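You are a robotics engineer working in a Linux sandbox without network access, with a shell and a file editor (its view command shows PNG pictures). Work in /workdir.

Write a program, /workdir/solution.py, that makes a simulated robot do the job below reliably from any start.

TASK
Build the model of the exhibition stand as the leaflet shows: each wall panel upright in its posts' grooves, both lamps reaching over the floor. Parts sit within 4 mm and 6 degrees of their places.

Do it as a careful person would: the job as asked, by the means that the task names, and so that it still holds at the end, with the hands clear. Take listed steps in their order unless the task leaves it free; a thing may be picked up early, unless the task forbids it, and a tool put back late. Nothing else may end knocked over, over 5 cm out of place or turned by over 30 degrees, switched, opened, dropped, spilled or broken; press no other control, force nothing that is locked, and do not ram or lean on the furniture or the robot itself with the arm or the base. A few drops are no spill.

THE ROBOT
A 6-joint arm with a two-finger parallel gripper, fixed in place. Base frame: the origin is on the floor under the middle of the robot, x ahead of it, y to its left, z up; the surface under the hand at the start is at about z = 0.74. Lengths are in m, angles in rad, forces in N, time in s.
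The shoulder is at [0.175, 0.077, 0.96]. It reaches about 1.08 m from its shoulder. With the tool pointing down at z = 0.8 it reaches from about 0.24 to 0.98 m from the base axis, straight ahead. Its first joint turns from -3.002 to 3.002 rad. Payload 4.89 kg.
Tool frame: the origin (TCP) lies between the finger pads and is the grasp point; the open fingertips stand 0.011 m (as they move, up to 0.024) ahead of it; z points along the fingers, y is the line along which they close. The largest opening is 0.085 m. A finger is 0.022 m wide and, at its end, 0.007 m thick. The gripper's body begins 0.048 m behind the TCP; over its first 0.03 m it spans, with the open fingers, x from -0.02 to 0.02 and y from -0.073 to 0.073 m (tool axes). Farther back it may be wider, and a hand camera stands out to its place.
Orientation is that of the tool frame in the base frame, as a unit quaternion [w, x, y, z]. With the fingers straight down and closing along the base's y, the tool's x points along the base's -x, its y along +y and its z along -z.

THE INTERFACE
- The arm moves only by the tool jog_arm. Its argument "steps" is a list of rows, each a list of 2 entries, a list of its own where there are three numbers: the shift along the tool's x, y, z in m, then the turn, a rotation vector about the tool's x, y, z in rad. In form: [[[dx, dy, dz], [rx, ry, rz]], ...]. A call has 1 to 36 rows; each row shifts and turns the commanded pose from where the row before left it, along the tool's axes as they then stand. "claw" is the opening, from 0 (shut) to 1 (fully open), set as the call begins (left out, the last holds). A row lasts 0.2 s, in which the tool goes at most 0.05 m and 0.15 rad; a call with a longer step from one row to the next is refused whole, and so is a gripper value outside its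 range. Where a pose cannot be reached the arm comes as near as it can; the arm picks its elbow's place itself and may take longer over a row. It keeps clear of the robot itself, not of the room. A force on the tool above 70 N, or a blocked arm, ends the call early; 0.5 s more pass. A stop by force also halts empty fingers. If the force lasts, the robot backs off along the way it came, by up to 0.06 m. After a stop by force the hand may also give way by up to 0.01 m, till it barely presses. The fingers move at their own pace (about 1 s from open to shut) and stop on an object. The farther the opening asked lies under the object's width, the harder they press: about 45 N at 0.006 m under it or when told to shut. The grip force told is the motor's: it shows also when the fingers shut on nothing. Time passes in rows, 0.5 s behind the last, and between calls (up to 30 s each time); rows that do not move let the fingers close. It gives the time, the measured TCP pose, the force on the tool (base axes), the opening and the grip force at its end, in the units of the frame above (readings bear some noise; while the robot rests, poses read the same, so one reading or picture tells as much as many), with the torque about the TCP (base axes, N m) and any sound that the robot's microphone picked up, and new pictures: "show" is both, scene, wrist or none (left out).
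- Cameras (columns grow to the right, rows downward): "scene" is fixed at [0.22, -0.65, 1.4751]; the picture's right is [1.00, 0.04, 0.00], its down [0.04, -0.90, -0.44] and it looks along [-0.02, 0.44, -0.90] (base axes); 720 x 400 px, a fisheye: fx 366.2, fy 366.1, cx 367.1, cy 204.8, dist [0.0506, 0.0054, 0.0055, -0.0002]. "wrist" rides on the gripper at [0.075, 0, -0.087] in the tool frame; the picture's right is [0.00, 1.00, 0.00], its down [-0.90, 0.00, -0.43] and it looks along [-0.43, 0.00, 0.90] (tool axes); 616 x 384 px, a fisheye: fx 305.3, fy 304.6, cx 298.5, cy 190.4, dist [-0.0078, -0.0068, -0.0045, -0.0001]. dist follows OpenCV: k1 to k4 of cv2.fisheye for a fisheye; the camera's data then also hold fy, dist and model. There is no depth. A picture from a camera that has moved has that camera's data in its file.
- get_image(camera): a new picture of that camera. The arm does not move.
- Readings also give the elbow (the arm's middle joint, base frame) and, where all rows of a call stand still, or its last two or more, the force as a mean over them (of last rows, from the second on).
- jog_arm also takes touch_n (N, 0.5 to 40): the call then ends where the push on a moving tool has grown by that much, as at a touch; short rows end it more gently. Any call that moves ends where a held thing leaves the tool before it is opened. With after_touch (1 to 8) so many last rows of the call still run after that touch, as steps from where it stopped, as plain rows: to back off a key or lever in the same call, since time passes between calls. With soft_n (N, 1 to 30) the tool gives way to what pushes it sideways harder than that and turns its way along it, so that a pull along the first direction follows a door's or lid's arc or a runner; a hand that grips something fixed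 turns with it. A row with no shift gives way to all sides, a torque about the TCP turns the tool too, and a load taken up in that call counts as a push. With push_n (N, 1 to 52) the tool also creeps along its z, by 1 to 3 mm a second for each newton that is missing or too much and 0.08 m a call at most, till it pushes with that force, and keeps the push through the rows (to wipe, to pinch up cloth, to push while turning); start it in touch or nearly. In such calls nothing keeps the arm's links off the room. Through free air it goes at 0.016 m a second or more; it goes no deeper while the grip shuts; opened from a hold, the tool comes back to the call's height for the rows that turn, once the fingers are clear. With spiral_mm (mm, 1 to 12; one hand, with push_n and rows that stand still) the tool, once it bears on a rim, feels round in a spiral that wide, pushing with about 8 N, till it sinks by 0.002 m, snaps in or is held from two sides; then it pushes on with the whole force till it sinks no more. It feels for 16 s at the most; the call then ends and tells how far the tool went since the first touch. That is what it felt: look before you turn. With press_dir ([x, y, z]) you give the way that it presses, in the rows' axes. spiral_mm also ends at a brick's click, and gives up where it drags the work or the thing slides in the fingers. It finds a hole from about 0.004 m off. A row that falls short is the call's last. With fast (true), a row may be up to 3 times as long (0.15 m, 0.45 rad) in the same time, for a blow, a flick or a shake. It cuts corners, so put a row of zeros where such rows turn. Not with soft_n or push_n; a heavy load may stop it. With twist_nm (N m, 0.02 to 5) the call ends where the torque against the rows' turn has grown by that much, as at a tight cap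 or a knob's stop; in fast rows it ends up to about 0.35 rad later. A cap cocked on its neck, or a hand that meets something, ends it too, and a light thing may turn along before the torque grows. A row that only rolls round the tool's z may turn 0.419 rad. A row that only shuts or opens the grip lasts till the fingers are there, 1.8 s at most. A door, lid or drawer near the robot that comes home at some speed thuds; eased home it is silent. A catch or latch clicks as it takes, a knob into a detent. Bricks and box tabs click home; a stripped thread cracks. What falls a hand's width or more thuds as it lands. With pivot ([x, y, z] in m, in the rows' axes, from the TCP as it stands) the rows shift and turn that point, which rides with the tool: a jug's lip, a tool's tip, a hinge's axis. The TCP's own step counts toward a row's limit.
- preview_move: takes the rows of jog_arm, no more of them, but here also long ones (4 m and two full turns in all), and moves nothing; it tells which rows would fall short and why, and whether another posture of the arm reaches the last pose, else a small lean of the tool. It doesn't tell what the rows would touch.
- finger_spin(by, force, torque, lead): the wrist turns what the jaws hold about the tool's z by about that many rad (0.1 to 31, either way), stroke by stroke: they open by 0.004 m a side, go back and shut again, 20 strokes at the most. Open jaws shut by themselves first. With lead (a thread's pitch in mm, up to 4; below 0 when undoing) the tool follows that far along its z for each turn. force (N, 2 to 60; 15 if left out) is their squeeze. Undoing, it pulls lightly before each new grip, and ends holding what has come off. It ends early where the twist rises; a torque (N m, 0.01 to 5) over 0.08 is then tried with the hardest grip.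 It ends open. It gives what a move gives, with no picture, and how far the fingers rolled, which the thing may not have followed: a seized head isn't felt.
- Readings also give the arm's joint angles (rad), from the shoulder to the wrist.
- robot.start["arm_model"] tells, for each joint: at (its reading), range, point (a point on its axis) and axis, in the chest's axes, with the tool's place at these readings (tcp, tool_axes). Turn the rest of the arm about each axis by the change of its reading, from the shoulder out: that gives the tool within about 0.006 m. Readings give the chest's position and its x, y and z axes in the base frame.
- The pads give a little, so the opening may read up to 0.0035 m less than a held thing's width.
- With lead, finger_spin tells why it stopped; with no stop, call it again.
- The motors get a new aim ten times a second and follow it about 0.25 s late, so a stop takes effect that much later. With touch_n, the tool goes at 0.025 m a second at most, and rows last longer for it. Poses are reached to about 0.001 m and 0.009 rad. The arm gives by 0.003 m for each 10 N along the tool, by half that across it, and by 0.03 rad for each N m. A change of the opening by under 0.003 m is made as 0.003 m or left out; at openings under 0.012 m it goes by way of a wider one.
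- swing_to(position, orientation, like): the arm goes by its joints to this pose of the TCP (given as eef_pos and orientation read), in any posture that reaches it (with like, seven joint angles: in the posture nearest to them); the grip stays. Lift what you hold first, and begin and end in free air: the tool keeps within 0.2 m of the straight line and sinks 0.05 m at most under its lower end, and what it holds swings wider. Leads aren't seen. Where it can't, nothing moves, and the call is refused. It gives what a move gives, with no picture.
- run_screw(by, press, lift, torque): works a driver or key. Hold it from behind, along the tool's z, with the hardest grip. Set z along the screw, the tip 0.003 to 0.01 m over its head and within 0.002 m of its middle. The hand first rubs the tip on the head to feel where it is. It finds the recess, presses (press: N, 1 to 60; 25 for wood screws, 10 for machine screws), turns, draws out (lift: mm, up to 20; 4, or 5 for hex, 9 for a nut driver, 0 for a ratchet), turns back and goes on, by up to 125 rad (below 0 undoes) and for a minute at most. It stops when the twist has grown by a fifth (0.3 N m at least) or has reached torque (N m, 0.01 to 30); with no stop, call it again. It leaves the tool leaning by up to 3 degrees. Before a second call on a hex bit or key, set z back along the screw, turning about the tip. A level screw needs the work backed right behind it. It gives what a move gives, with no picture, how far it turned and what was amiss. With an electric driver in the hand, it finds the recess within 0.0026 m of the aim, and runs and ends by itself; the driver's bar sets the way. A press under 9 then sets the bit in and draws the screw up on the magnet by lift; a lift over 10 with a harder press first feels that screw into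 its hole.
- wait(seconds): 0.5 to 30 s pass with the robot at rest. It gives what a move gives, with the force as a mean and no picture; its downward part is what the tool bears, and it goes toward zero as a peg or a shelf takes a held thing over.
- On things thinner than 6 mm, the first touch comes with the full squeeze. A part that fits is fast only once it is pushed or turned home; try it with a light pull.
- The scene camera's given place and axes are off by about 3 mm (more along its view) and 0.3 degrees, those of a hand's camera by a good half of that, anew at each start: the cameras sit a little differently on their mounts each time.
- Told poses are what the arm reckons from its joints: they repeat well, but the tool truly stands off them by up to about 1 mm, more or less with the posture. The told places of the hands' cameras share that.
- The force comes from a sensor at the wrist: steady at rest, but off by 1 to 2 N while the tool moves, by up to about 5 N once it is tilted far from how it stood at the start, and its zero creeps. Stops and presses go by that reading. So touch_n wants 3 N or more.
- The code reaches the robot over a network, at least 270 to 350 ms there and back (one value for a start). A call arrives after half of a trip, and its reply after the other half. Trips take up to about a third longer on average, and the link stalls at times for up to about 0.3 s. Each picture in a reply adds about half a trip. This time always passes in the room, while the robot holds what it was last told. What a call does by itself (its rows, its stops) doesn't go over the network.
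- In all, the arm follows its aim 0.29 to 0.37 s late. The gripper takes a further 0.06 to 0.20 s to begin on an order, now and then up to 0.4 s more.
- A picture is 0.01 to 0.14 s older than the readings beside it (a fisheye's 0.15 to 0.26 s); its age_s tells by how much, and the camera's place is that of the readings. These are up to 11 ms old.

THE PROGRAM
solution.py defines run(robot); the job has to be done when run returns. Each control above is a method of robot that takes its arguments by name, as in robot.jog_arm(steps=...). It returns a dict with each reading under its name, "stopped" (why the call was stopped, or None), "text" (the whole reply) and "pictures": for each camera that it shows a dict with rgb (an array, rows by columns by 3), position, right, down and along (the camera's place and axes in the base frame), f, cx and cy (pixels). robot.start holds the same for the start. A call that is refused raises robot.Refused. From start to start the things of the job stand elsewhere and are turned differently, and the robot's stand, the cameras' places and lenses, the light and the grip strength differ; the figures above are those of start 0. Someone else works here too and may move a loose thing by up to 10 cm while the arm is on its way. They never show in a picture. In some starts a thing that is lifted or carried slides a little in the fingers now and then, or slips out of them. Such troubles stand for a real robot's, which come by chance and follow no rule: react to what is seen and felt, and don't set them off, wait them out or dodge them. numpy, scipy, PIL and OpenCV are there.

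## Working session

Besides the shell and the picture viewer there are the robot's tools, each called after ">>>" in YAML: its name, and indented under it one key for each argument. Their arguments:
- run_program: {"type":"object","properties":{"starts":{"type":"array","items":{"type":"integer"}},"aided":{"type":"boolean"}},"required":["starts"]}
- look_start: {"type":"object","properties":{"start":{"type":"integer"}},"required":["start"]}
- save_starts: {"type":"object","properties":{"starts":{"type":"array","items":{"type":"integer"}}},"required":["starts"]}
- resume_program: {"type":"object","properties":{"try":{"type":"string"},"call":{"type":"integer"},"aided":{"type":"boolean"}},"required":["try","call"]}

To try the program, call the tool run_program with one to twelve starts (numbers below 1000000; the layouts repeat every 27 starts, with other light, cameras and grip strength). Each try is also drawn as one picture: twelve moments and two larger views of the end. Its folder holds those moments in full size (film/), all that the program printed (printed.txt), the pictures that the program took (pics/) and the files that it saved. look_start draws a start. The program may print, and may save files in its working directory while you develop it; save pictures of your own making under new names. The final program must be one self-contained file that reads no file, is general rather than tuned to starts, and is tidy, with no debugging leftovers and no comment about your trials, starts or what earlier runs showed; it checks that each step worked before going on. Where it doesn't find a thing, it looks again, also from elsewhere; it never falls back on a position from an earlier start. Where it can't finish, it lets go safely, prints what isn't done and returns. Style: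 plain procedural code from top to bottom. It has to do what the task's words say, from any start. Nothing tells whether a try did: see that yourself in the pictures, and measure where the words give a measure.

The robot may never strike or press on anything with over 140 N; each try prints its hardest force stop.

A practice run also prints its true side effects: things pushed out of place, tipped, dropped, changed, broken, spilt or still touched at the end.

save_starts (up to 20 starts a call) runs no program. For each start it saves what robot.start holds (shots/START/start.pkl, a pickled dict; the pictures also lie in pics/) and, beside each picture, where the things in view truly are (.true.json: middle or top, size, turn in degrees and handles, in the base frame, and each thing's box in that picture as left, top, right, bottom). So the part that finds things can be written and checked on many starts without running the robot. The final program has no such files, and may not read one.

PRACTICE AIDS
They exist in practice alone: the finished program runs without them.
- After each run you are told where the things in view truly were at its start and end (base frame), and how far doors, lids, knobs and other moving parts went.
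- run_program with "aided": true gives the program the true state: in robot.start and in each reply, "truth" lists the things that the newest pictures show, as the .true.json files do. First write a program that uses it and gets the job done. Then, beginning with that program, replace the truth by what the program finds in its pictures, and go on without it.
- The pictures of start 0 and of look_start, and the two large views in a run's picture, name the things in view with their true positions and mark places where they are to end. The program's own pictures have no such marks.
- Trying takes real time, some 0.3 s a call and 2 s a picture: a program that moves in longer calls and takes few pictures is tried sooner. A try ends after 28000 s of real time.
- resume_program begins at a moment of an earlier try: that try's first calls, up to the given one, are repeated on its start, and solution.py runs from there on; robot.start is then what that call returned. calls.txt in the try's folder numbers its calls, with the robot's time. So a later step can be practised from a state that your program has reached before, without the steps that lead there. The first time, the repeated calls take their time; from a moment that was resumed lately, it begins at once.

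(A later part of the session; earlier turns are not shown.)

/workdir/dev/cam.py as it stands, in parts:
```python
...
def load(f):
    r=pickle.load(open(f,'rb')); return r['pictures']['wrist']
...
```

View /workdir/dev/m.png

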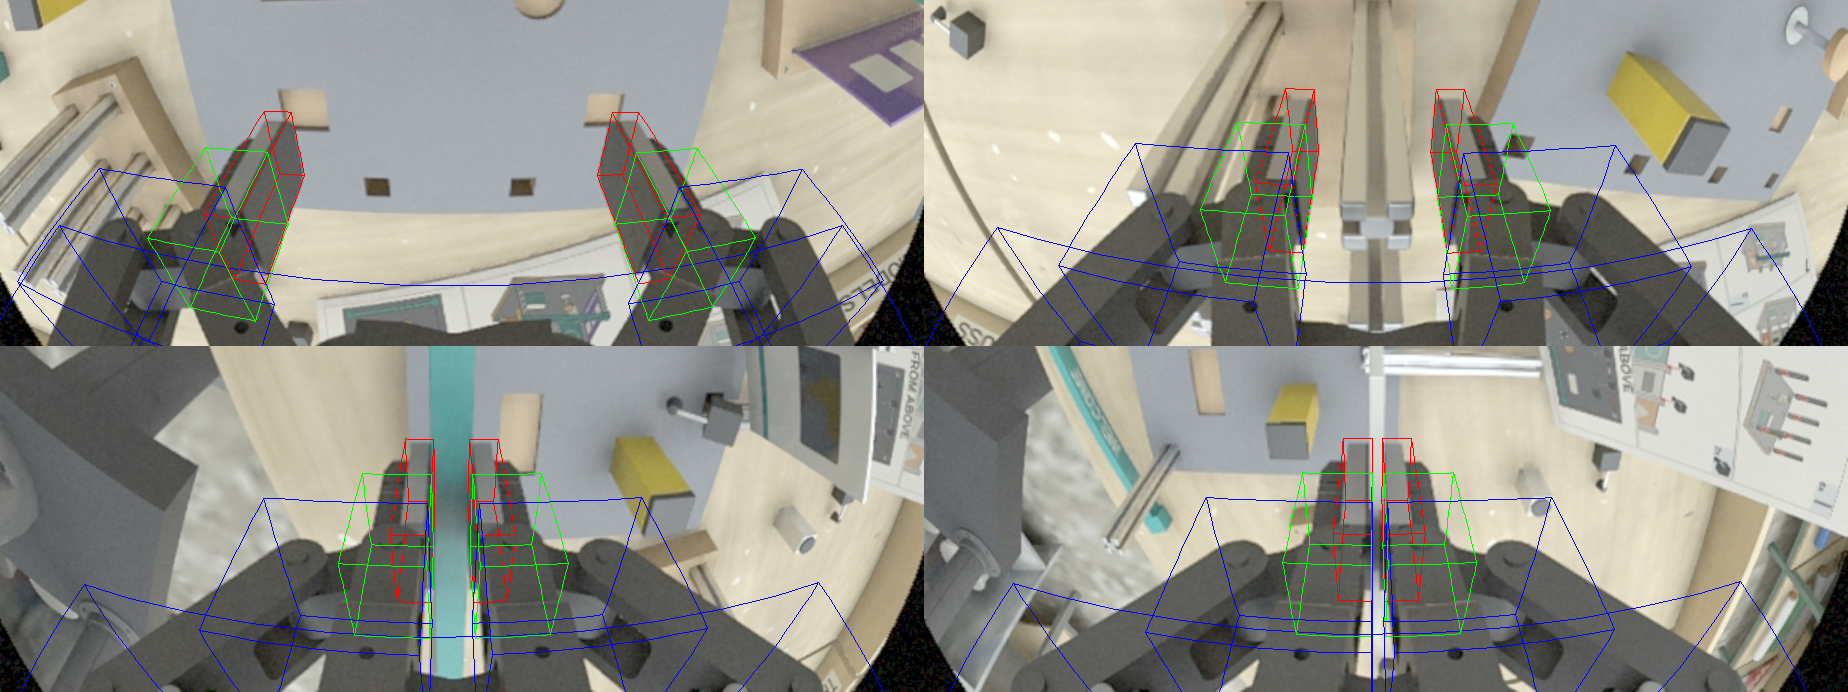

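```bash
cd /workdir; ls; ls dev dev/src runs; cat dev/src/10_geometry.py
```

```text
dev
pics
runs
shots
solution.py
start0
dev:
base.py
cal0.npy
cam.py
dbg.py
fit0.py
kin.py
m.png
m2.png
src
t1.py
t2.py

dev/src:
10_geometry.py
20_parts.py
50_arm.py

runs:
003_start5
004_start0
005_start0
006_start0
007_start10
008_start10
009_start0
010_start0
"""Builds the model of the exhibition stand in the order of its leaflet.

Every part is found in pictures of the wrist camera by fitting its shape to the
edges and colours there.  Grasps and ways are planned on a model of the arm.
A held part is measured again over its place, felt into it, let go only once it
is seated, and then looked at.  Lengths are in metres unless a name says mm.
"""
import itertools

import cv2
import numpy as np
from scipy.spatial import ConvexHull
from scipy.spatial.transform import Rotation

MM = 0.001
DEG = np.pi / 180
X, Y, Z = np.eye(3)


# ---------------------------------------------------------------- poses

def unit(v):
    return np.asarray(v, float) / np.linalg.norm(v, axis=-1, keepdims=True)


def pose(place=(0, 0, 0), axes=np.eye(3)):
    T = np.eye(4)
    T[:3, :3], T[:3, 3] = axes, place
    return T


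def turn(vector):
    return pose(axes=cv2.Rodrigues(np.array(vector, float))[0])


def turn_vector(T):
    return Rotation.from_matrix(T[:3, :3]).as_rotvec()


def inverse(T):
    return pose(-T[:3, :3].T @ T[:3, 3], T[:3, :3].T)


def carry(T, points):
    return np.asarray(points) @ T[:3, :3].T + T[:3, 3]


def moved(T, shift):
    return pose(shift) @ T


def turned_about(point, vector):
    return pose(point) @ turn(vector) @ pose(-np.asarray(point, float))


def flat_pose(x, y, z, yaw):
    return pose((x, y, z)) @ turn(Z * yaw)


def yaw_of(T):
    return np.arctan2(T[1, 0], T[0, 0])


def between(A, B, share):
    axes = A[:3, :3] @ turn(share * turn_vector(inverse(A) @ B))[:3, :3]
    return pose(A[:3, 3] + share * (B[:3, 3] - A[:3, 3]), axes)


def apart(A, B):
    """Distance and angle between two poses."""
    return np.linalg.norm(A[:3, 3] - B[:3, 3]), np.linalg.norm(turn_vector(inverse(A) @ B))


# ---------------------------------------------------------------- shapes

def solid(corners_mm, colour):
    """A convex solid: its corners, the planes of its faces and its edges."""
    corners = np.array(corners_mm, float) * MM
    hull = ConvexHull(corners)
    planes, face = np.unique(hull.equations.round(6) + 0.0, axis=0, return_inverse=True)
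    edges = []
    for a, (triangle, others) in enumerate(zip(hull.simplices, hull.neighbors)):
        for k, b in enumerate(others):
            if face[a] < face[b]:
                edges.append((*np.delete(triangle, k), face[a], face[b]))
    return {"corners": corners, "planes": planes, "edges": edges, "colour": colour,
            "triangles": list(zip(hull.simplices, face))}


def box(xs, ys, zs, colour=None):
    return solid(list(itertools.product(xs, ys, zs)), colour)


def block(width, depth, zs, colour=None, at=(0, 0)):
    return box((at[0] - width / 2, at[0] + width / 2), (at[1] - depth / 2, at[1] + depth / 2), zs, colour)


def ring(diameter, z, at=(0, 0), count=20):
    angles = np.arange(count) * 2 * np.pi / count
    return [(at[0] + diameter / 2 * np.cos(a), at[1] + diameter / 2 * np.sin(a), z) for a in angles]


def disc(diameter, zs, colour, at=(0, 0)):
    return solid(ring(diameter, zs[0], at) + ring(diameter, zs[1], at), colour)


def shape(solids, spacing=2.0 * MM):
    """Solids with points along their edges and on their faces, to compare with pictures."""
    edge_rows, face_rows, colours = [], [], []
    chance = np.random.default_rng(0)
    for body in solids:
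        corners, planes = body["corners"], body["planes"]
        for i, j, a, b in body["edges"]:
            length = np.linalg.norm(corners[j] - corners[i])
            count = int(np.clip(length / spacing, 2, 14 + length / (6 * spacing)))
            for share in (np.arange(count) + 1) / (count + 1):
                edge_rows.append([corners[i] + share * (corners[j] - corners[i]),
                                  (corners[j] - corners[i]) / length, planes[a, :3], planes[b, :3]])
        for triangle, face in body["triangles"]:
            a, b, c = corners[triangle]
            area = np.linalg.norm(np.cross(b - a, c - a)) / 2
            for mix in chance.dirichlet((1.5, 1.5, 1.5), chance.poisson(area / (2.5 * spacing) ** 2)):
                face_rows.append([mix @ corners[triangle], planes[face, :3]])
                colours.append(body["colour"])
    corners = np.vstack([body["corners"] for body in solids])
    return {"solids": solids, "edges": np.array(edge_rows), "faces": np.array(face_rows),
            "colours": np.array(colours), "low": corners.min(0), "high": corners.max(0),
            "corners": corners}


def blocked(solids, eye, points):
    """Which points the solids hide from the eye."""
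    hidden = np.zeros(len(points), bool)
    for body in solids:
        normals, offsets = body["planes"][:, :3], body["planes"][:, 3] + 0.12 * MM
        here = points @ normals.T + offsets
        slope = (normals @ eye + offsets) - here
        with np.errstate(divide="ignore", invalid="ignore"):
            share = -here / slope
        enter = np.where(slope < 0, share, 0).max(1)
        leave = np.where(slope > 0, share, 1).min(1)
        hidden |= enter < leave
    return hidden
```

```bash
cd /workdir; cat dev/src/20_parts.py dev/src/50_arm.py; cat dev/base.py dev/cam.py dev/dbg.py dev/t1.py
```

```text
# ---------------------------------------------------------------- the kit
# Shapes are in mm, with the origin in the middle of the underside.

def post_solids():
    levels = ((0, 7.4, 2.5), (4, 7.8, 2.0), (150, 7.8, 2.0), (154, 7.4, 2.5))
    bars = [solid([(sx * x, sy * y, z) for z, outer, inner in levels
                   for x in (inner, outer) for y in (inner, outer)], "metal")
            for sx in (-1, 1) for sy in (-1, 1)]
    return bars + [block(7.2, 7.2, (0, 154), "metal")]


def panel_solids(width, colour):
    return [block(width, 3, (0, 120), colour)]


def lamp_solids():
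    return [block(22.5, 22.5, (0, 22), "black"),
            box((-1.6, 1.6), (-35, -11.25), (16.5, 19.5), "metal"),
            solid(ring(11, 2, (0, -35), 12) + ring(6, 17, (0, -35), 12), "black")]


def beam_solids():
    caps = [block(22.5, 22.5, (0, 22), "teal", (x, 0)) for x in (-138, 138)]
    return caps + [block(253.5, 10, (2, 22), "teal")]


SHAPES = {
    "table": shape([disc(28, (0, 5), "white"), disc(8, (5, 50), "white"), disc(34, (50, 58), "cork")]),
    "tower": shape([block(28, 28, (0, 70), "yellow"), block(28, 28, (70, 76), "black")]),
    "plinth": shape([block(22, 22, (0, 46), "white"), disc(18, (46, 51), "black")]),
    "counter": shape([block(60, 25, (0, 50), "teal"), block(64, 28, (50, 53), "white")]),
    "post": shape(post_solids()),
    "teal panel": shape(panel_solids(83, "teal")),
    "white panel": shape(panel_solids(83, "white")),
    "orange panel": shape(panel_solids(83, "orange")),
    "purple panel": shape(panel_solids(175, "purple")),
    "lamp": shape(lamp_solids(), 1.5 * MM),
    "beam": shape(beam_solids()),
}


# ---------------------------------------------------------------- the arm's geometry

CAMERA_PLACE = np.array([0.075, 0.0, -0.087])
CAMERA_AXES = np.array([[0, 1, 0], [-0.9022, 0, -0.4313], [-0.4313, 0, 0.9022]])
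FULL_OPENING = 0.085


def arm_sizes(start):
    model = start["arm_model"]
    points = np.array(model["point"])[[0, 1, 3, 4, 5, 6]]
    across = np.array(model["axis"][1])
    flat = points - np.outer((points - points[0]) @ across, across)
    return {"foot": points[0] + np.round(start["chest position"], 3),
            "upper": np.linalg.norm(flat[2] - flat[1]), "fore": np.linalg.norm(flat[3] - flat[2]),
            "side": (points[4] - points[0]) @ across, "wrist": np.linalg.norm(flat[5] - flat[4] + (
                np.array(model["tool_axes"][2]) * ((flat[4] - flat[5]) @ model["tool_axes"][2]))),
            "hand": (np.array(model["tcp"]) - points[4]) @ model["tool_axes"][2],
            "range": np.array(model["range"])[[0, 1, 3, 4, 5, 6]]}


def turns(axis, angles):
    return Rotation.from_rotvec(np.outer(angles, axis)).as_matrix()


def joints_for(arm, tools):
    """Joint angles (elbow up) for tool poses, and how much reach is left; below 0 there is none."""
    tools = np.reshape(tools, (-1, 4, 4))
    wrist = tools[:, :3, 3] - arm["hand"] * tools[:, :3, 2] - arm["foot"]
    radius = np.maximum(np.hypot(wrist[:, 0], wrist[:, 1]), arm["side"] + MM)
    swing = np.arctan2(wrist[:, 1], wrist[:, 0]) - np.arcsin(arm["side"] / radius)
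    axes = turns(Z, -swing) @ tools[:, :3, :3]
    lean = np.arcsin(np.clip(-axes[:, 1, 2], -1, 1))
    pitch = np.arctan2(-axes[:, 0, 2], -axes[:, 2, 2])
    rest = turns(X, lean) @ turns(Y, -pitch) @ axes
    roll = np.arctan2(rest[:, 1, 0], -rest[:, 0, 0])
    out = np.sqrt(radius ** 2 - arm["side"] ** 2) - arm["wrist"] * np.cos(pitch)
    up = wrist[:, 2] + arm["wrist"] * np.sin(pitch)
    span, upper, fore = np.hypot(out, up), arm["upper"], arm["fore"]
    elbow = np.arccos(np.clip((span ** 2 - upper ** 2 - fore ** 2) / (2 * upper * fore), -1, 1))
    shoulder = np.arctan2(out, up) - np.arctan2(fore * np.sin(elbow), upper + fore * np.cos(elbow))
    joints = np.c_[swing, shoulder, elbow, shoulder + elbow - pitch, lean + np.pi / 2, roll]
    inside = ((joints > arm["range"][:, 0] + 0.1) & (joints < arm["range"][:, 1] - 0.1)).all(1)
    usable = inside & (np.abs(lean) < 68 * DEG) & (elbow < 2.6)
    return joints, np.where(usable, upper + fore - span - 3 * MM, -1.0)


def arm_frames(arm, joints):
    """Poses of the upper arm, the forearm, the wrist and the tool at these joint angles."""
    joints = np.reshape(joints, (-1, 6))
    frames = np.tile(np.eye(4), (4, len(joints), 1, 1))
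    plane = turns(Z, joints[:, 0])
    pitches = np.cumsum(joints[:, 1:4] * (1, 1, -1), axis=1)
    for k in range(3):
        frames[k, :, :3, :3] = plane @ turns(Y, pitches[:, k])
    frames[3, :, :3, :3] = (frames[2, :, :3, :3] @ turns(X, np.pi / 2 - joints[:, 4])
                            @ np.diag([-1.0, 1.0, -1.0]) @ turns(Z, joints[:, 5]))
    frames[0, :, :3, 3] = arm["foot"]
    frames[1, :, :3, 3] = frames[0, :, :3, 3] + arm["upper"] * frames[0, :, :3, 2]
    frames[2, :, :3, 3] = frames[1, :, :3, 3] + arm["fore"] * frames[1, :, :3, 2]
    frames[3, :, :3, 3] = (frames[2, :, :3, 3] + frames[2, :, :3, :3] @ (arm["wrist"], arm["side"], 0)
                           + arm["hand"] * frames[3, :, :3, 2])
    return frames


def bounds(low, high, T=np.eye(4)):
    """A box as its middle's pose and its half sizes."""
    low, high = np.asarray(low, float), np.asarray(high, float)
    return T @ pose((low + high) / 2), (high - low) / 2


def fingertip_ahead(opening):
    """The fingers swing forward as they shut."""
    link = 0.05715
    return 0.011 + 0.93 * (np.sqrt(link ** 2 - (opening / 2 - 0.0049) ** 2) - 0.043)


def hand_boxes(opening):
    """The fingers, their links, the gripper's body and the camera, in the tool frame."""
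    half, tip = opening / 2, fingertip_ahead(opening)
    limits = [((-0.040, -0.045, -0.300), (0.040, 0.045, -0.075)),
              ((0.035, -0.023, -0.130), (0.100, 0.023, -0.078)),
              ((-0.020, -0.066 - half / 5, -0.100), (0.020, 0.066 + half / 5, -0.048))]
    for side in (-1, 1):
        for x, width, back, front in ((0.011, 0.008, 0.040, 0.0), (0.012, 0.017, 0.050, 0.019),
                                      (0.0195, 0.034, 0.075, 0.040)):
            ys = sorted((side * half, side * (half + width)))
            limits.append(((-x, ys[0], tip - back), (x, ys[1], tip - front)))
    return [bounds(low, high) for low, high in limits]


LINK_BOXES = [(0, bounds((-0.055, 0.075, -0.06), (0.055, 0.20, 0.485))),
              (1, bounds((-0.045, -0.04, -0.06), (0.045, 0.055, 0.392))),
              (2, bounds((-0.04, -0.06, -0.04), (0.04, 0.175, 0.04))),
              (2, bounds((-0.06, 0.094, -0.04), (0.14, 0.174, 0.04)))]


def gaps(frames, halves, obstacles):
    """For each of many boxes, a lower bound of its distance from the obstacles, up to 0.05 m."""
    nearest = np.full(len(frames), 0.05)
    others = np.array([T for T, _ in obstacles])
    other_halves = np.array([half for _, half in obstacles])
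    local = np.einsum("mji,nmj->nmi", others[:, :3, :3], frames[:, None, :3, 3] - others[None, :, :3, 3])
    rough = np.linalg.norm(np.maximum(np.abs(local) - other_halves, 0), axis=2)
    n, m = np.nonzero(rough - np.linalg.norm(halves, axis=1)[:, None] < 0.05)
    A, B = frames[n, :3, :3].transpose(0, 2, 1), others[m, :3, :3].transpose(0, 2, 1)
    crossed = np.cross(A[:, :, None], B[:, None, :]).reshape(-1, 9, 3)
    lengths = np.linalg.norm(crossed, axis=2, keepdims=True)
    axes = np.concatenate([A, B, np.where(lengths > 1e-3, crossed / (lengths + 1e-12), A[:, :1])], axis=1)
    spread = (np.abs(axes @ A.transpose(0, 2, 1)) @ halves[n, :, None]
              + np.abs(axes @ B.transpose(0, 2, 1)) @ other_halves[m, :, None])
    offset = np.abs(axes @ (frames[n, :3, 3] - others[m, :3, 3])[:, :, None])
    np.minimum.at(nearest, n, (offset - spread).max(axis=(1, 2)))
    return nearest


def clearance(arm, joints, tool_boxes, obstacles):
    """The room left between the obstacles and the arm with its tool's boxes, at each set of joint angles."""
    frames = arm_frames(arm, joints)
    boxes = LINK_BOXES + [(3, b) for b in tool_boxes]
    placed = np.concatenate([frames[link] @ T for link, (T, _) in boxes])
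    halves = np.repeat([half for _, (_, half) in boxes], frames.shape[1], axis=0)
    return gaps(placed, halves, obstacles).reshape(len(boxes), -1).min(0)


def upright_tool(place, heading, tilt=0.0):
    """Fingers down, with the camera looking along the heading; a tilt turns the fingers that way too."""
    return flat_pose(*place, heading) @ turn(Y * (np.pi - tilt))
import numpy as np, cv2, pickle, os, time
from scipy.spatial.transform import Rotation as Rot

def quat_R(q): return Rot.from_quat([q[1],q[2],q[3],q[0]]).as_matrix()
def R_quat(R):
    q=Rot.from_matrix(R).as_quat(); return [float(q[3]),float(q[0]),float(q[1]),float(q[2])]
def rz(a): return Rot.from_rotvec([0,0,a]).as_matrix()
def unit(v): v=np.asarray(v,float); return v/np.linalg.norm(v)
CAM_P=np.array([0.075,0,-0.087]); CAM_R=np.array([[0,1,0],[-0.9022,0,-0.4313],[-0.4313,0,0.9022]]).T
class S: pass
def note(r):
    if 'eef_pos' in r:
        S.p=np.array(r['eef_pos']); S.R=quat_R(r['orientation']); S.r=r
    return r
def rows_to(p0,R0,p1,R1,step=0.045,turn=0.14):
    rv=Rot.from_matrix(R0.T@R1).as_rotvec()
    n=max(1,int(np.ceil(max(np.linalg.norm(p1-p0)/step,np.linalg.norm(rv)/turn))))
    rows=[];R=R0
    for i in range(n):
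        rows.append([(R.T@(p1-p0)/n).tolist(),(rv/n).tolist()]); R=R@Rot.from_rotvec(rv/n).as_matrix()
    return rows
def move(p,R,**k):
    rows=rows_to(S.p,S.R,np.array(p,float),R)
    while rows:
        r=note(S.robot.jog_arm(steps=rows[:36],**k)); rows=rows[36:]
    print('move',np.round(p,4),'err',np.round((S.p-p)*1000,1),np.round(Rot.from_matrix(S.R@R.T).as_rotvec(),4),r['stopped'],r['time_s'],r['joint angles'])
    return r
def cam_pose(c,along,right):
    a=unit(along); r=unit(np.array(right)-a*np.dot(a,right)); d=np.cross(a,r)
    R=np.array([r,d,a]).T@CAM_R.T
    R=Rot.from_matrix(R).as_matrix()
    return np.array(c)-R@CAM_P,R
def snap(name):
    r=S.robot.get_image(camera='wrist')
    r['tool']=(S.p,S.R)
    pickle.dump(r,open(name+'.pkl','wb'))
    return r
import numpy as np, cv2, pickle
def load(f):
    r=pickle.load(open(f,'rb')); return r['pictures']['wrist']
def axes(c): return np.array([c['right'],c['down'],c['along']])
def project(c,P):
    q=(np.asarray(P,float)-c['position'])@axes(c).T
    r=np.hypot(q[...,0],q[...,1])+1e-12; th=np.arctan2(r,q[...,2]); k=c['dist']; t2=th*th
    td=th*(1+t2*(k[0]+t2*(k[1]+t2*(k[2]+t2*k[3]))))
    return np.stack([c['cx']+c['f']*td*q[...,0]/r,c['cy']+c['fy']*td*q[...,1]/r],-1)
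def rays(c,px):
    px=np.asarray(px,float); x=(px[...,0]-c['cx'])/c['f']; y=(px[...,1]-c['cy'])/c['fy']
    td=np.hypot(x,y)+1e-12; th=td.copy(); k=c['dist']
    for i in range(8):
        t2=th*th; th=td/(1+t2*(k[0]+t2*(k[1]+t2*(k[2]+t2*k[3]))))
    s=np.sin(th)/td
    return np.stack([x*s,y*s,np.cos(th)],-1)@axes(c)
def tri(obs):
    A=np.zeros((3,3));b=np.zeros(3)
    for c,px in obs:
        d=rays(c,px); M=np.eye(3)-np.outer(d,d); A+=M; b+=M@c['position']
    return np.linalg.solve(A,b)
def onz(c,px,z):
    d=rays(c,px); return c['position']+d*((z-c['position'][2])/d[...,2])[...,None]
def rect(c,o,ex,ey,w,h,res,interp=cv2.INTER_CUBIC):
    xs=(np.arange(int(w/res))+.5)*res-w/2; ys=(np.arange(int(h/res))+.5)*res-h/2
    P=np.array(o)+xs[None,:,None]*np.array(ex)+ys[:,None,None]*np.array(ey)
    m=project(c,P).astype(np.float32)
    return cv2.remap(c['rgb'],m[...,0],m[...,1],interp)
def rz(a): 
    c,s=np.cos(a),np.sin(a); return np.array([[c,-s,0],[s,c,0],[0,0,1]])
def save(im,f='/workdir/dev/m.png'): cv2.imwrite(f,np.ascontiguousarray(im[:,:,::-1]))
def gn(res,x,scale=0.3,n=4,eps=1e-6,prior=None):
    x=np.array(x,float)
    for it in range(n):
        r=res(x); J=np.stack([(res(x+eps*e)-r)/eps for e in np.eye(len(x))],1)
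        dx=np.zeros(len(x))
        for k in range(8):
            e=r+J@dx; s=max(scale,1.5*np.median(abs(e))); w=1/(1+(e/s)**2)
            H=J.T@(J*w[:,None]); g=J.T@(r*w)
            if prior is not None: H=H+np.diag((0.3/prior[1])**2); g=g+(0.3/prior[1])**2*(x-prior[0])
            dx=-np.linalg.solve(H,g)
        x+=dx
    return x
import numpy as np, cv2, pickle, glob, sys
np.set_printoptions(suppress=True,linewidth=180,precision=4)
for f in sorted(glob.glob('/workdir/dev/src/*.py')): exec(compile(open(f).read(),f,'exec'))
def save(im,f='/workdir/dev/m.png'): cv2.imwrite(f,np.ascontiguousarray(im[:,:,::-1]))
def tile(ims,n):
    h=max(i.shape[0] for i in ims);w=max(i.shape[1] for i in ims)
    ims=[np.pad(i,((0,h-i.shape[0]),(0,w-i.shape[1]),(0,0))) for i in ims]
    while len(ims)%n: ims.append(np.zeros_like(ims[0]))
    return np.vstack([np.hstack(ims[i:i+n]) for i in range(0,len(ims),n)])
from dbg import *
import cam
from fit0 import corr
x=np.load('cal0.npy')
def L(f): return corr(cam.load(f'../runs/{f}.pkl'),x[4:11])
def over(c,k,T,size=440,zoom=None,at=None):
    s=SHAPES[k]; E=s['edges']; eye=carry(inverse(T),c['position'])
    a=((eye-E[:,0])*E[:,2]).sum(1)>0; b=((eye-E[:,0])*E[:,3]).sum(1)>0
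    sm=(E[:,2]*E[:,3]).sum(1)>0.8
    ok=np.where(sm,a^b,a|b)&~blocked(s['solids'],eye,E[:,0])
    p=cam.project(c,carry(T,E[ok,0])); mid=(p.min(0)+p.max(0))/2; z=size/((p.max(0)-p.min(0)).max()+12)
    if at is not None: mid=cam.project(c,carry(T,np.array(at)*MM)); z=zoom
    M=np.array([[-z,0,size/2+z*mid[0]],[0,-z,size/2+z*mid[1]]])
    im=cv2.warpAffine(c['rgb'],M,(size,size),flags=cv2.INTER_CUBIC)
    im=(255*(im/255)**0.7).astype(np.uint8)
    for q in p@M[:,:2].T+M[:,2]: cv2.circle(im,(int(round(q[0])),int(round(q[1]))),1,(255,0,0),-1)
    return im
E=np.array([0.0006,-0.0011,0])
def TT(x,y,z,yaw): return flat_pose(x+E[0],y+E[1],z,yaw*DEG)
if __name__=='__main__':
  ims=[over(L('006_start0/d0'),'table',TT(.216,-.75,.74,48)),over(L('006_start0/t0'),'tower',TT(.181,-.492,.74,121)),
  over(L('006_start0/n0'),'plinth',TT(.391,-.717,.74,29)),over(L('006_start0/t0'),'counter',TT(.052,-.652,.74,25)),
  over(L('006_start0/n0'),'lamp',TT(.445,-.78,.74,-54)@pose((0,.0148,0))),over(L('010_start0/lamp1'),'lamp',TT(.026,-.777,.74,-76)@pose((0,.0148,0))),
  over(L('006_start0/b2'),'beam',TT(.231,-.306,.74,-131),zoom=4,at=(-120,0,11)),over(L('009_start0/g0'),'post',TT(.237,-.562,.744,-135),zoom=7,at=(0,0,145))]
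  save(tile(ims,4))
```

```bash
cd /workdir; cat dev/fit0.py; cat solution.py | head -120; python3 -c "
import pickle,json
s=pickle.load(open('shots/3/start.pkl','rb'))
print(s.keys()); print({k:v for k,v in s.items() if k not in('pictures','text')}); print(s['text']); print({k:v for k,v in s['pictures']['wrist'].items() if k!='rgb'})
"; ls shots/3 shots/3/*; cat shots/3/pics/*scene.true.json | head -50
```

```text
from cam import *
from scipy.optimize import least_squares
from scipy.spatial.transform import Rotation as Rot
from scipy.ndimage import map_coordinates
def rectpts(cx,cy,w,h,inward,step=0.002,m=0.002):
    P=[];N=[]
    for n,L,d in (((1,0),h,w),((-1,0),h,w),((0,1),w,h),((0,-1),w,h)):
        n=np.array(n,float);t=np.array([-n[1],n[0]])
        for s in np.linspace(-1,1,cnt(L))*(L/2-m):
            P.append([cx,cy]+n*d/2+t*s);N.append(n*inward)
    return P,N
def cnt(L): return 6 if L<0.1 else 50
names='fw fh hs px py pl_x pl_y pl_s to_x to_y to_s ta_x ta_y ta_d co_x co_y co_w co_h'.split()
g0=np.array([320,230,16,46,92,-90,35,22,84,35,28,-45,-35,28,69,-45,60,25])/1000
def model(g):
    P,N=rectpts(0,0,g[0],g[1],1)
    for x,y in ((-3,1),(-1,1),(1,1),(3,1),(-3,-1),(3,-1)):
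        a,b=rectpts(x*g[3],y*g[4],g[2],g[2],-1);P+=a;N+=b
    for r in ((g[5],g[6],g[7],g[7]),(g[8],g[9],g[10],g[10]),g[14:18]):
        a,b=rectpts(*r,-1);P+=a;N+=b
    for a in np.arange(24)*np.pi/12:
        n=np.array([np.cos(a),np.sin(a)]);P.append(g[11:13]+n*g[13]/2);N.append(-n)
    return np.c_[P,np.zeros(len(P))],np.c_[N,np.zeros(len(P))]
def corr(c,d):
    A=axes(c); c=dict(c); c['position']=c['position']+d[:3]@A; A=Rot.from_rotvec(d[3:6]).as_matrix().T@A
    c['right'],c['down'],c['along']=A; 
    if len(d)>6: c['f']*=1+d[6]; c['fy']*=1+d[6]
    return c
def measure(c,P,N,reach):
    p=project(c,P); T=np.cross([0,0,1],N); t=project(c,P+T*1e-4)-p; t/=np.linalg.norm(t,axis=1)[:,None]
    n=np.c_[t[:,1],-t[:,0]]; n*=np.sign(((project(c,P+N*1e-4)-p)*n).sum(1))[:,None]
    s=np.arange(-reach-2,reach+2.01,0.25)
    im=c['rgb'].astype(np.float32)
    pr=0
    for k in(-1,0,1):
        q=p[:,None]+s[None,:,None]*n[:,None]+k*t[:,None]
        pr=pr+np.stack([map_coordinates(im[...,ch],[q[...,1],q[...,0]],order=3) for ch in range(3)],-1)/3
    ins=pr[:,:4].mean(1)
    okc=(ins[:,2]>ins[:,0]*1.05)&(ins[:,2]>60)
    g=np.linalg.norm(pr[:,4:]-pr[:,:-4],axis=2); ss=s[2:-2]
    i=np.argmax((g[:,1:-1]>=g[:,2:])&(g[:,1:-1]>=g[:,:-2])&(g[:,1:-1]>0.4*g.max(1)[:,None]),1)+1
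    r=np.arange(len(i)); a,b,d=g[r,i-1],g[r,i],g[r,i+1]
    off=ss[i]+0.25*0.5*(a-d)/(a-2*b+d-1e-9)
    ok=okc&(b>12)&(p[:,0]>8)&(p[:,0]<608)&(p[:,1]>8)&(p[:,1]<376)&(abs(off)<reach)
    return p+off[:,None]*n,n,ok
if __name__=='__main__':
    fs=[f'../runs/006_start0/{k}.pkl' for k in 'f0 f1 f2 f3 f4 f5 p1 q0 q1 t0'.split()]+[f'../runs/004_start0/a{i}.pkl' for i in (0,3,4,5)]
    V=[load(f) for f in fs]
    x=np.r_[0.42,-0.409,0.768,np.radians(-149),np.zeros(7),g0,np.zeros(3*len(V))]
    x0=x.copy(); sg=np.r_[1,1,0.01,1,[0.003]*3,[0.005]*3,0.003,1e-5,[0.01]*17,[0.0002]*(3*len(V))]
    def world(x,k):
        P,N=model(x[11:29]);R=rz(x[3]);return P@R.T+x[:3]+x[29+3*k:32+3*k],N@R.T
    for reach in(5,3,2):
        M=[measure(corr(c,x[4:11]),*world(x,k),reach) for k,c in enumerate(V)]
        def res(x,split=False):
            P0=world(x,0)[0]-x[29:32]
            r=[((project(corr(c,x[4:11]),P0+x[29+3*k:32+3*k])-m[0])*m[1]).sum(1)[m[2]] for k,(c,m) in enumerate(zip(V,M))]
            if split: return r
            return np.concatenate(r)
        x=gn(res,x,prior=(x0,sg),n=2)
    print(x[:3],np.degrees(x[3]),'cam mm',x[4:7]*1e3,'deg',np.degrees(x[7:10]),'f',x[10])
    print({n:round(v*1e3,2) for n,v in zip(names,x[11:29].tolist())})
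    for k,r in enumerate(res(x,1)): print(fs[k][-6:],len(r),np.median(abs(r)).round(3),(x[29+3*k:32+3*k]*1e3).round(2))
    np.save('cal0.npy',x)
import numpy as np, cv2, pickle, os, time
from scipy.spatial.transform import Rotation as Rot

def quat_R(q): return Rot.from_quat([q[1],q[2],q[3],q[0]]).as_matrix()
def R_quat(R):
    q=Rot.from_matrix(R).as_quat(); return [float(q[3]),float(q[0]),float(q[1]),float(q[2])]
def rz(a): return Rot.from_rotvec([0,0,a]).as_matrix()
def unit(v): v=np.asarray(v,float); return v/np.linalg.norm(v)
CAM_P=np.array([0.075,0,-0.087]); CAM_R=np.array([[0,1,0],[-0.9022,0,-0.4313],[-0.4313,0,0.9022]]).T
class S: pass
def note(r):
    if 'eef_pos' in r:
        S.p=np.array(r['eef_pos']); S.R=quat_R(r['orientation']); S.r=r
    return r
def rows_to(p0,R0,p1,R1,step=0.045,turn=0.14):
    rv=Rot.from_matrix(R0.T@R1).as_rotvec()
    n=max(1,int(np.ceil(max(np.linalg.norm(p1-p0)/step,np.linalg.norm(rv)/turn))))
    rows=[];R=R0
    for i in range(n):
        rows.append([(R.T@(p1-p0)/n).tolist(),(rv/n).tolist()]); R=R@Rot.from_rotvec(rv/n).as_matrix()
    return rows
def move(p,R,**k):
    rows=rows_to(S.p,S.R,np.array(p,float),R)
    while rows:
        r=note(S.robot.jog_arm(steps=rows[:36],**k)); rows=rows[36:]
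    print('move',np.round(p,4),'err',np.round((S.p-p)*1000,1),np.round(Rot.from_matrix(S.R@R.T).as_rotvec(),4),r['stopped'],r['time_s'],r['joint angles'])
    return r
def cam_pose(c,along,right):
    a=unit(along); r=unit(np.array(right)-a*np.dot(a,right)); d=np.cross(a,r)
    R=np.array([r,d,a]).T@CAM_R.T
    R=Rot.from_matrix(R).as_matrix()
    return np.array(c)-R@CAM_P,R
def snap(name):
    r=S.robot.get_image(camera='wrist')
    r['tool']=(S.p,S.R)
    pickle.dump(r,open(name+'.pkl','wb'))
    return r
Z=[0,0,0]
def jog(rows,**k):
    r=note(S.robot.jog_arm(steps=rows,**k)); return r
def shift(d,n=1,**k):
    return jog([[(S.R.T@np.array(d)/n).tolist(),Z]]*n,**k)
def go(p,R,**k):
    for i in range(2):
        rows=rows_to(S.p,S.R,np.array(p,float),R)
        r=jog(rows,**k)
        if np.abs(S.p-p).max()<0.0006: break
    return r
def show(tag,r): print(tag,r['eef_pos'],r['contact_force'],r['ft_torque'],r['grip_width'],r['finger_force'],(r['stopped'] or '')[:90],r['time_s'],r.get('the tool went since the first touch'),[l for l in r['text'].split('\n') if 'sound' in l or 'hear' in l])
def run(robot):
    S.robot=robot; note(robot.start)
    B=rz(np.radians(-135)); u,v,z=B.T
    def P(a,b,c): return B@np.array([a,b,c])
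    FR=rz(np.radians(-148.76)); F=lambda a,b,c: np.array([0.4206,-0.41006,0])+FR@np.array([a,b,c])
    def D(yaw):
        A=rz(np.radians(yaw)); return np.array([-A[:,1],-A[:,0],-z]).T
    def job(tag,p,yaw,claw,q,yaw2,depth,high=1.07,push=8):
        go([S.p[0],S.p[1],high],S.R); go([p[0],p[1],high],D(yaw),claw=claw)
        go([p[0],p[1],p[2]+0.06],D(yaw)); snap(tag+'0')
        go(p,D(yaw)); snap(tag+'1')
        show(tag+' grip',jog([[Z,Z]],claw=0))
        go([p[0],p[1],high],D(yaw)); snap(tag+'2'); go([q[0],q[1],high],D(yaw2))
        go(q+z*0.004,D(yaw2)); snap(tag+'3')
        r=shift([0,0,-0.008],3,touch_n=4); show(tag+' touch',r); print('   ',np.round(FR.T@(S.p-q)*1e3,1))
        if r['stopped']:
            show(tag+' spiral',jog([[Z,Z]]*3,push_n=push,spiral_mm=5)); print('   ',np.round(FR.T@(S.p-q)*1e3,1))
        show(tag+' home',shift([0,0,q[2]-depth-0.004-S.p[2]],6,touch_n=8)); print('   ',np.round(FR.T@(S.p-q)*1e3,1)); snap(tag+'4')
        jog([[Z,Z]],claw=claw); shift([0,0,0.06],3); snap(tag+'5')
    E=np.array([0.0006,-0.0011,0]); y=-148.76
    job('tower',np.array([0.181,-0.492,0.810])+E,121-270,0.55,F(0.085+0.0015,0.035,0.768+0.07),y,0.008,high=0.95)
    job('table',np.array([0.216,-0.75,0.800])+E,-170,0.65,F(-0.045,-0.035+0.0015,0.768+0.06),y,0.008,high=1.0)
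    for k,(a,b,c,d) in enumerate([(0.2303,0.5665,-0.046,0.092),(0.2803,0.5665,0.046,0.092),(0.2303,0.6165,-0.138,-0.092),(0.2803,0.6165,0.138,-0.092)]):
        job(f'post{k}',P(a,b,0.88),-135,0.4,F(c,d,0.904),y,0.022)
    job('panel',P(-0.3202,0.461,0.856),-135-90,0.3,F(0.001,0.092+0.0015,0.900+0.112),y-90,0.132)
    job('lamp',np.array([0.026,-0.777,0.768])+E+rz(np.radians(-76))@[0,0.0145,0],-76,0.5,F(0.046+0.001,0.092+0.0015,0.900+0.028),y,0.012,high=0.97)
    job('beam',np.array([0.231,-0.306,0.768])+E,-131-90,0.4,F(0.001,-0.092+0.0015,0.900+0.028),y-90,0.012,high=0.97)
dict_keys(['stopped', 'text', 'time_s', 'eef_pos', 'orientation', 'contact_force', 'ft_torque', 'grip_width', 'finger_force', 'joint angles', 'elbow', 'chest position', 'chest axes', 'pictures', 'arm_model'])
{'stopped': None, 'time_s': 0.0, 'eef_pos': [0.083, 0.4896, 1.0128], 'orientation': [0.0, 0.0, 1.0, 0.0], 'contact_force': [0.0, 0.0, 0.0], 'ft_torque': [0.0, 0.0, 0.0], 'grip_width': 0.0852, 'finger_force': 0.1, 'joint angles': [1.246, 0.003, 0.0, 1.904, 1.909, 1.571, 1.248], 'elbow': [0.0541, 0.0041, 1.3851], 'chest position': [-0.0001, 0.0001, 0.9601], 'chest axes': [[1.0, 0.0, 0.0], [0.0, 1.0, 0.0], [0.0, 0.0, 1.0]], 'arm_model': {'at': [1.24686, 0.00436, 0.0, 1.90485, 1.90887, 1.57045, 1.24774], 'range': [[-2.96706, 2.96706], [-1.65806, 1.95477], [0.0, 0.0], [0.03491, 2.86234], [-1.15192, 4.76475], [-2.96706, 2.96706], [-3.05433, 3.05433]], 'point': [[0.06, 0.0, 0.0], [-0.0708, 0.0439, 0.0], [-0.0708, 0.0439, 0.0], [0.0539, 0.004, 0.425], [0.1716, 0.3545, 0.2949], [0.0512, 0.3949, 0.2949], [0.083, 0.4897, 0.1949]], 'axis': [[0.0, 0.0, 1.0], [-0.948, 0.3183, 0.0], [0.0, 0.0, 0.0], [-0.948, 0.3183, 0.0], [0.948, -0.3183, 0.0], [-0.3183, -0.948, 0.0003], [-0.0004, -0.0002, -1.0]], 'slides': [False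, False, False, False, False, False, False], 'tcp': [0.083, 0.4897, 0.0528], 'tool_axes': [[-1.0, 0.0008, 0.0004], [0.0008, 1.0, -0.0002], [-0.0004, -0.0002, -1.0]]}}
time_s: 0.0
eef_pos: [0.083, 0.4896, 1.0128]
orientation: [0.0, 0.0, 1.0, 0.0]
contact_force: [0.0, 0.0, 0.0]
ft_torque: [0.0, 0.0, 0.0]
grip_width: 0.0852
finger_force: 0.1
joint angles: [1.246, 0.003, 0.0, 1.904, 1.909, 1.571, 1.248]
elbow: [0.0541, 0.0041, 1.3851]
chest position: [-0.0001, 0.0001, 0.9601]
chest axes: [[1.0, 0.0, 0.0], [0.0, 1.0, 0.0], [0.0, 0.0, 1.0]]
{'position': array([0.0073, 0.4903, 1.0996]), 'right': array([5.e-04, 1.e+00, 1.e-03]), 'down': array([ 0.9028, -0.001 ,  0.4301]), 'along': array([ 4.301e-01,  7.000e-04, -9.028e-01]), 'f': 305.3, 'cx': 298.5, 'cy': 190.4, 'fy': 304.6, 'dist': array([-0.0078, -0.0068, -0.0045, -0.0001]), 'model': 'fisheye', 'age_s': 0.233}
shots/3/start.pkl

shots/3:
pics
start.pkl

shots/3/pics:
000_scene.json
000_scene.png
000_scene.true.json
000_wrist.json
000_wrist.png
000_wrist.true.json
{"time_s": 0.0, "things": [{"name": "model floor", "centre": [0.546, 0.585, 0.754], "size": [0.32, 0.23, 0.028], "yaw": -51.0, "tilt": 0, "foot_top_z": [0.74, 0.768], "box": [93, 167, 186, 215]}, {"name": "grooved post", "centre": [0.668, 0.414, 0.821], "size": [0.016, 0.016, 0.154], "yaw": -45.0, "tilt": 0, "foot_top_z": [0.744, 0.898], "box": [178, 153, 195, 187]}, {"name": "grooved post", "centre": [0.704, 0.378, 0.821], "size": [0.016, 0.016, 0.154], "yaw": -45.0, "tilt": 0, "foot_top_z": [0.744, 0.898], "box": [191, 151, 207, 185]}, {"name": "grooved post", "centre": [0.704, 0.449, 0.821], "size": [0.016, 0.016, 0.154], "yaw": -45.0, "tilt": 0, "foot_top_z": [0.744, 0.898], "box": [181, 145, 198, 179]}, {"name": "grooved post", "centre": [0.739, 0.414, 0.821], "size":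 [0.016, 0.016, 0.154], "yaw": -45.0, "tilt": 0, "foot_top_z": [0.744, 0.898], "box": [194, 143, 210, 177]}, {"name": "grooved post", "centre": [0.739, 0.484, 0.821], "size": [0.016, 0.016, 0.154], "yaw": -45.0, "tilt": 0, "foot_top_z": [0.744, 0.898], "box": [185, 138, 198, 171]}, {"name": "grooved post", "centre": [0.774, 0.449, 0.821], "size": [0.016, 0.016, 0.154], "yaw": -45.0, "tilt": 0, "foot_top_z": [0.744, 0.898], "box": [197, 136, 212, 170]}, {"name": "white wall panel", "centre": [0.206, 0.73, 0.804], "size": [0.083, 0.003, 0.12], "yaw": -45.0, "tilt": 2, "foot_top_z": [0.744, 0.864], "box": [31, 197, 62, 223]}, {"name": "orange wall panel", "centre": [0.249, 0.772, 0.804], "size": [0.083, 0.003, 0.12], "yaw": -45.0, "tilt": 2, "foot_top_z": [0.744, 0.864], "box": [39, 186, 68, 211]}, {"name": "teal wall panel", "centre": [0.291, 0.815, 0.804], "size": [0.083, 0.003, 0.12], "yaw": -45.0, "tilt": 2, "foot_top_z": [0.744, 0.864], "box": [46, 177, 74, 202]}, {"name": "purple wall panel", "centre": [0.331, 0.854, 0.804], "size": [0.175, 0.003, 0.12], "yaw": -45.0, "tilt": 2, "foot_top_z": [0.744, 0.864], "box": [44, 168, 90, 193]}, {"name": "model counter", "centre": [0.856, 0.273, 0.766], "size": [0.064, 0.028, 0.053], "yaw": 77.0, "tilt": 0, "foot_top_z": [0.74, 0.793], "box": [247, 162, 264, 184]}, {"name": "model plinth", "centre": [0.549, 0.297, 0.765], "size": [0.022, 0.022, 0.051], "yaw": -75.0, "tilt": 0, "foot_top_z": [0.74, 0.791], "box": [174, 209, 187, 226]}, {"name": "model tower", "centre": [0.729, 0.225, 0.778], "size": [0.028, 0.028, 0.076], "yaw": 142.0, "tilt": 0, "foot_top_z": [0.74, 0.816], "box": [229, 181, 242, 205]}, {"name": "model table", "centre": [0.5, 0.378, 0.769], "size": [0.034, 0.034, 0.058], "yaw": -73.0, "tilt": 0, "foot_top_z": [0.74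, 0.798], "box": [148, 205, 163, 224]}, {"name": "fascia beam", "centre": [0.317, 0.516, 0.751], "size": [0.299, 0.023, 0.022], "yaw": 138.0, "tilt": 0, "foot_top_z": [0.74, 0.762], "box": [59, 219, 137, 245]}]}
```

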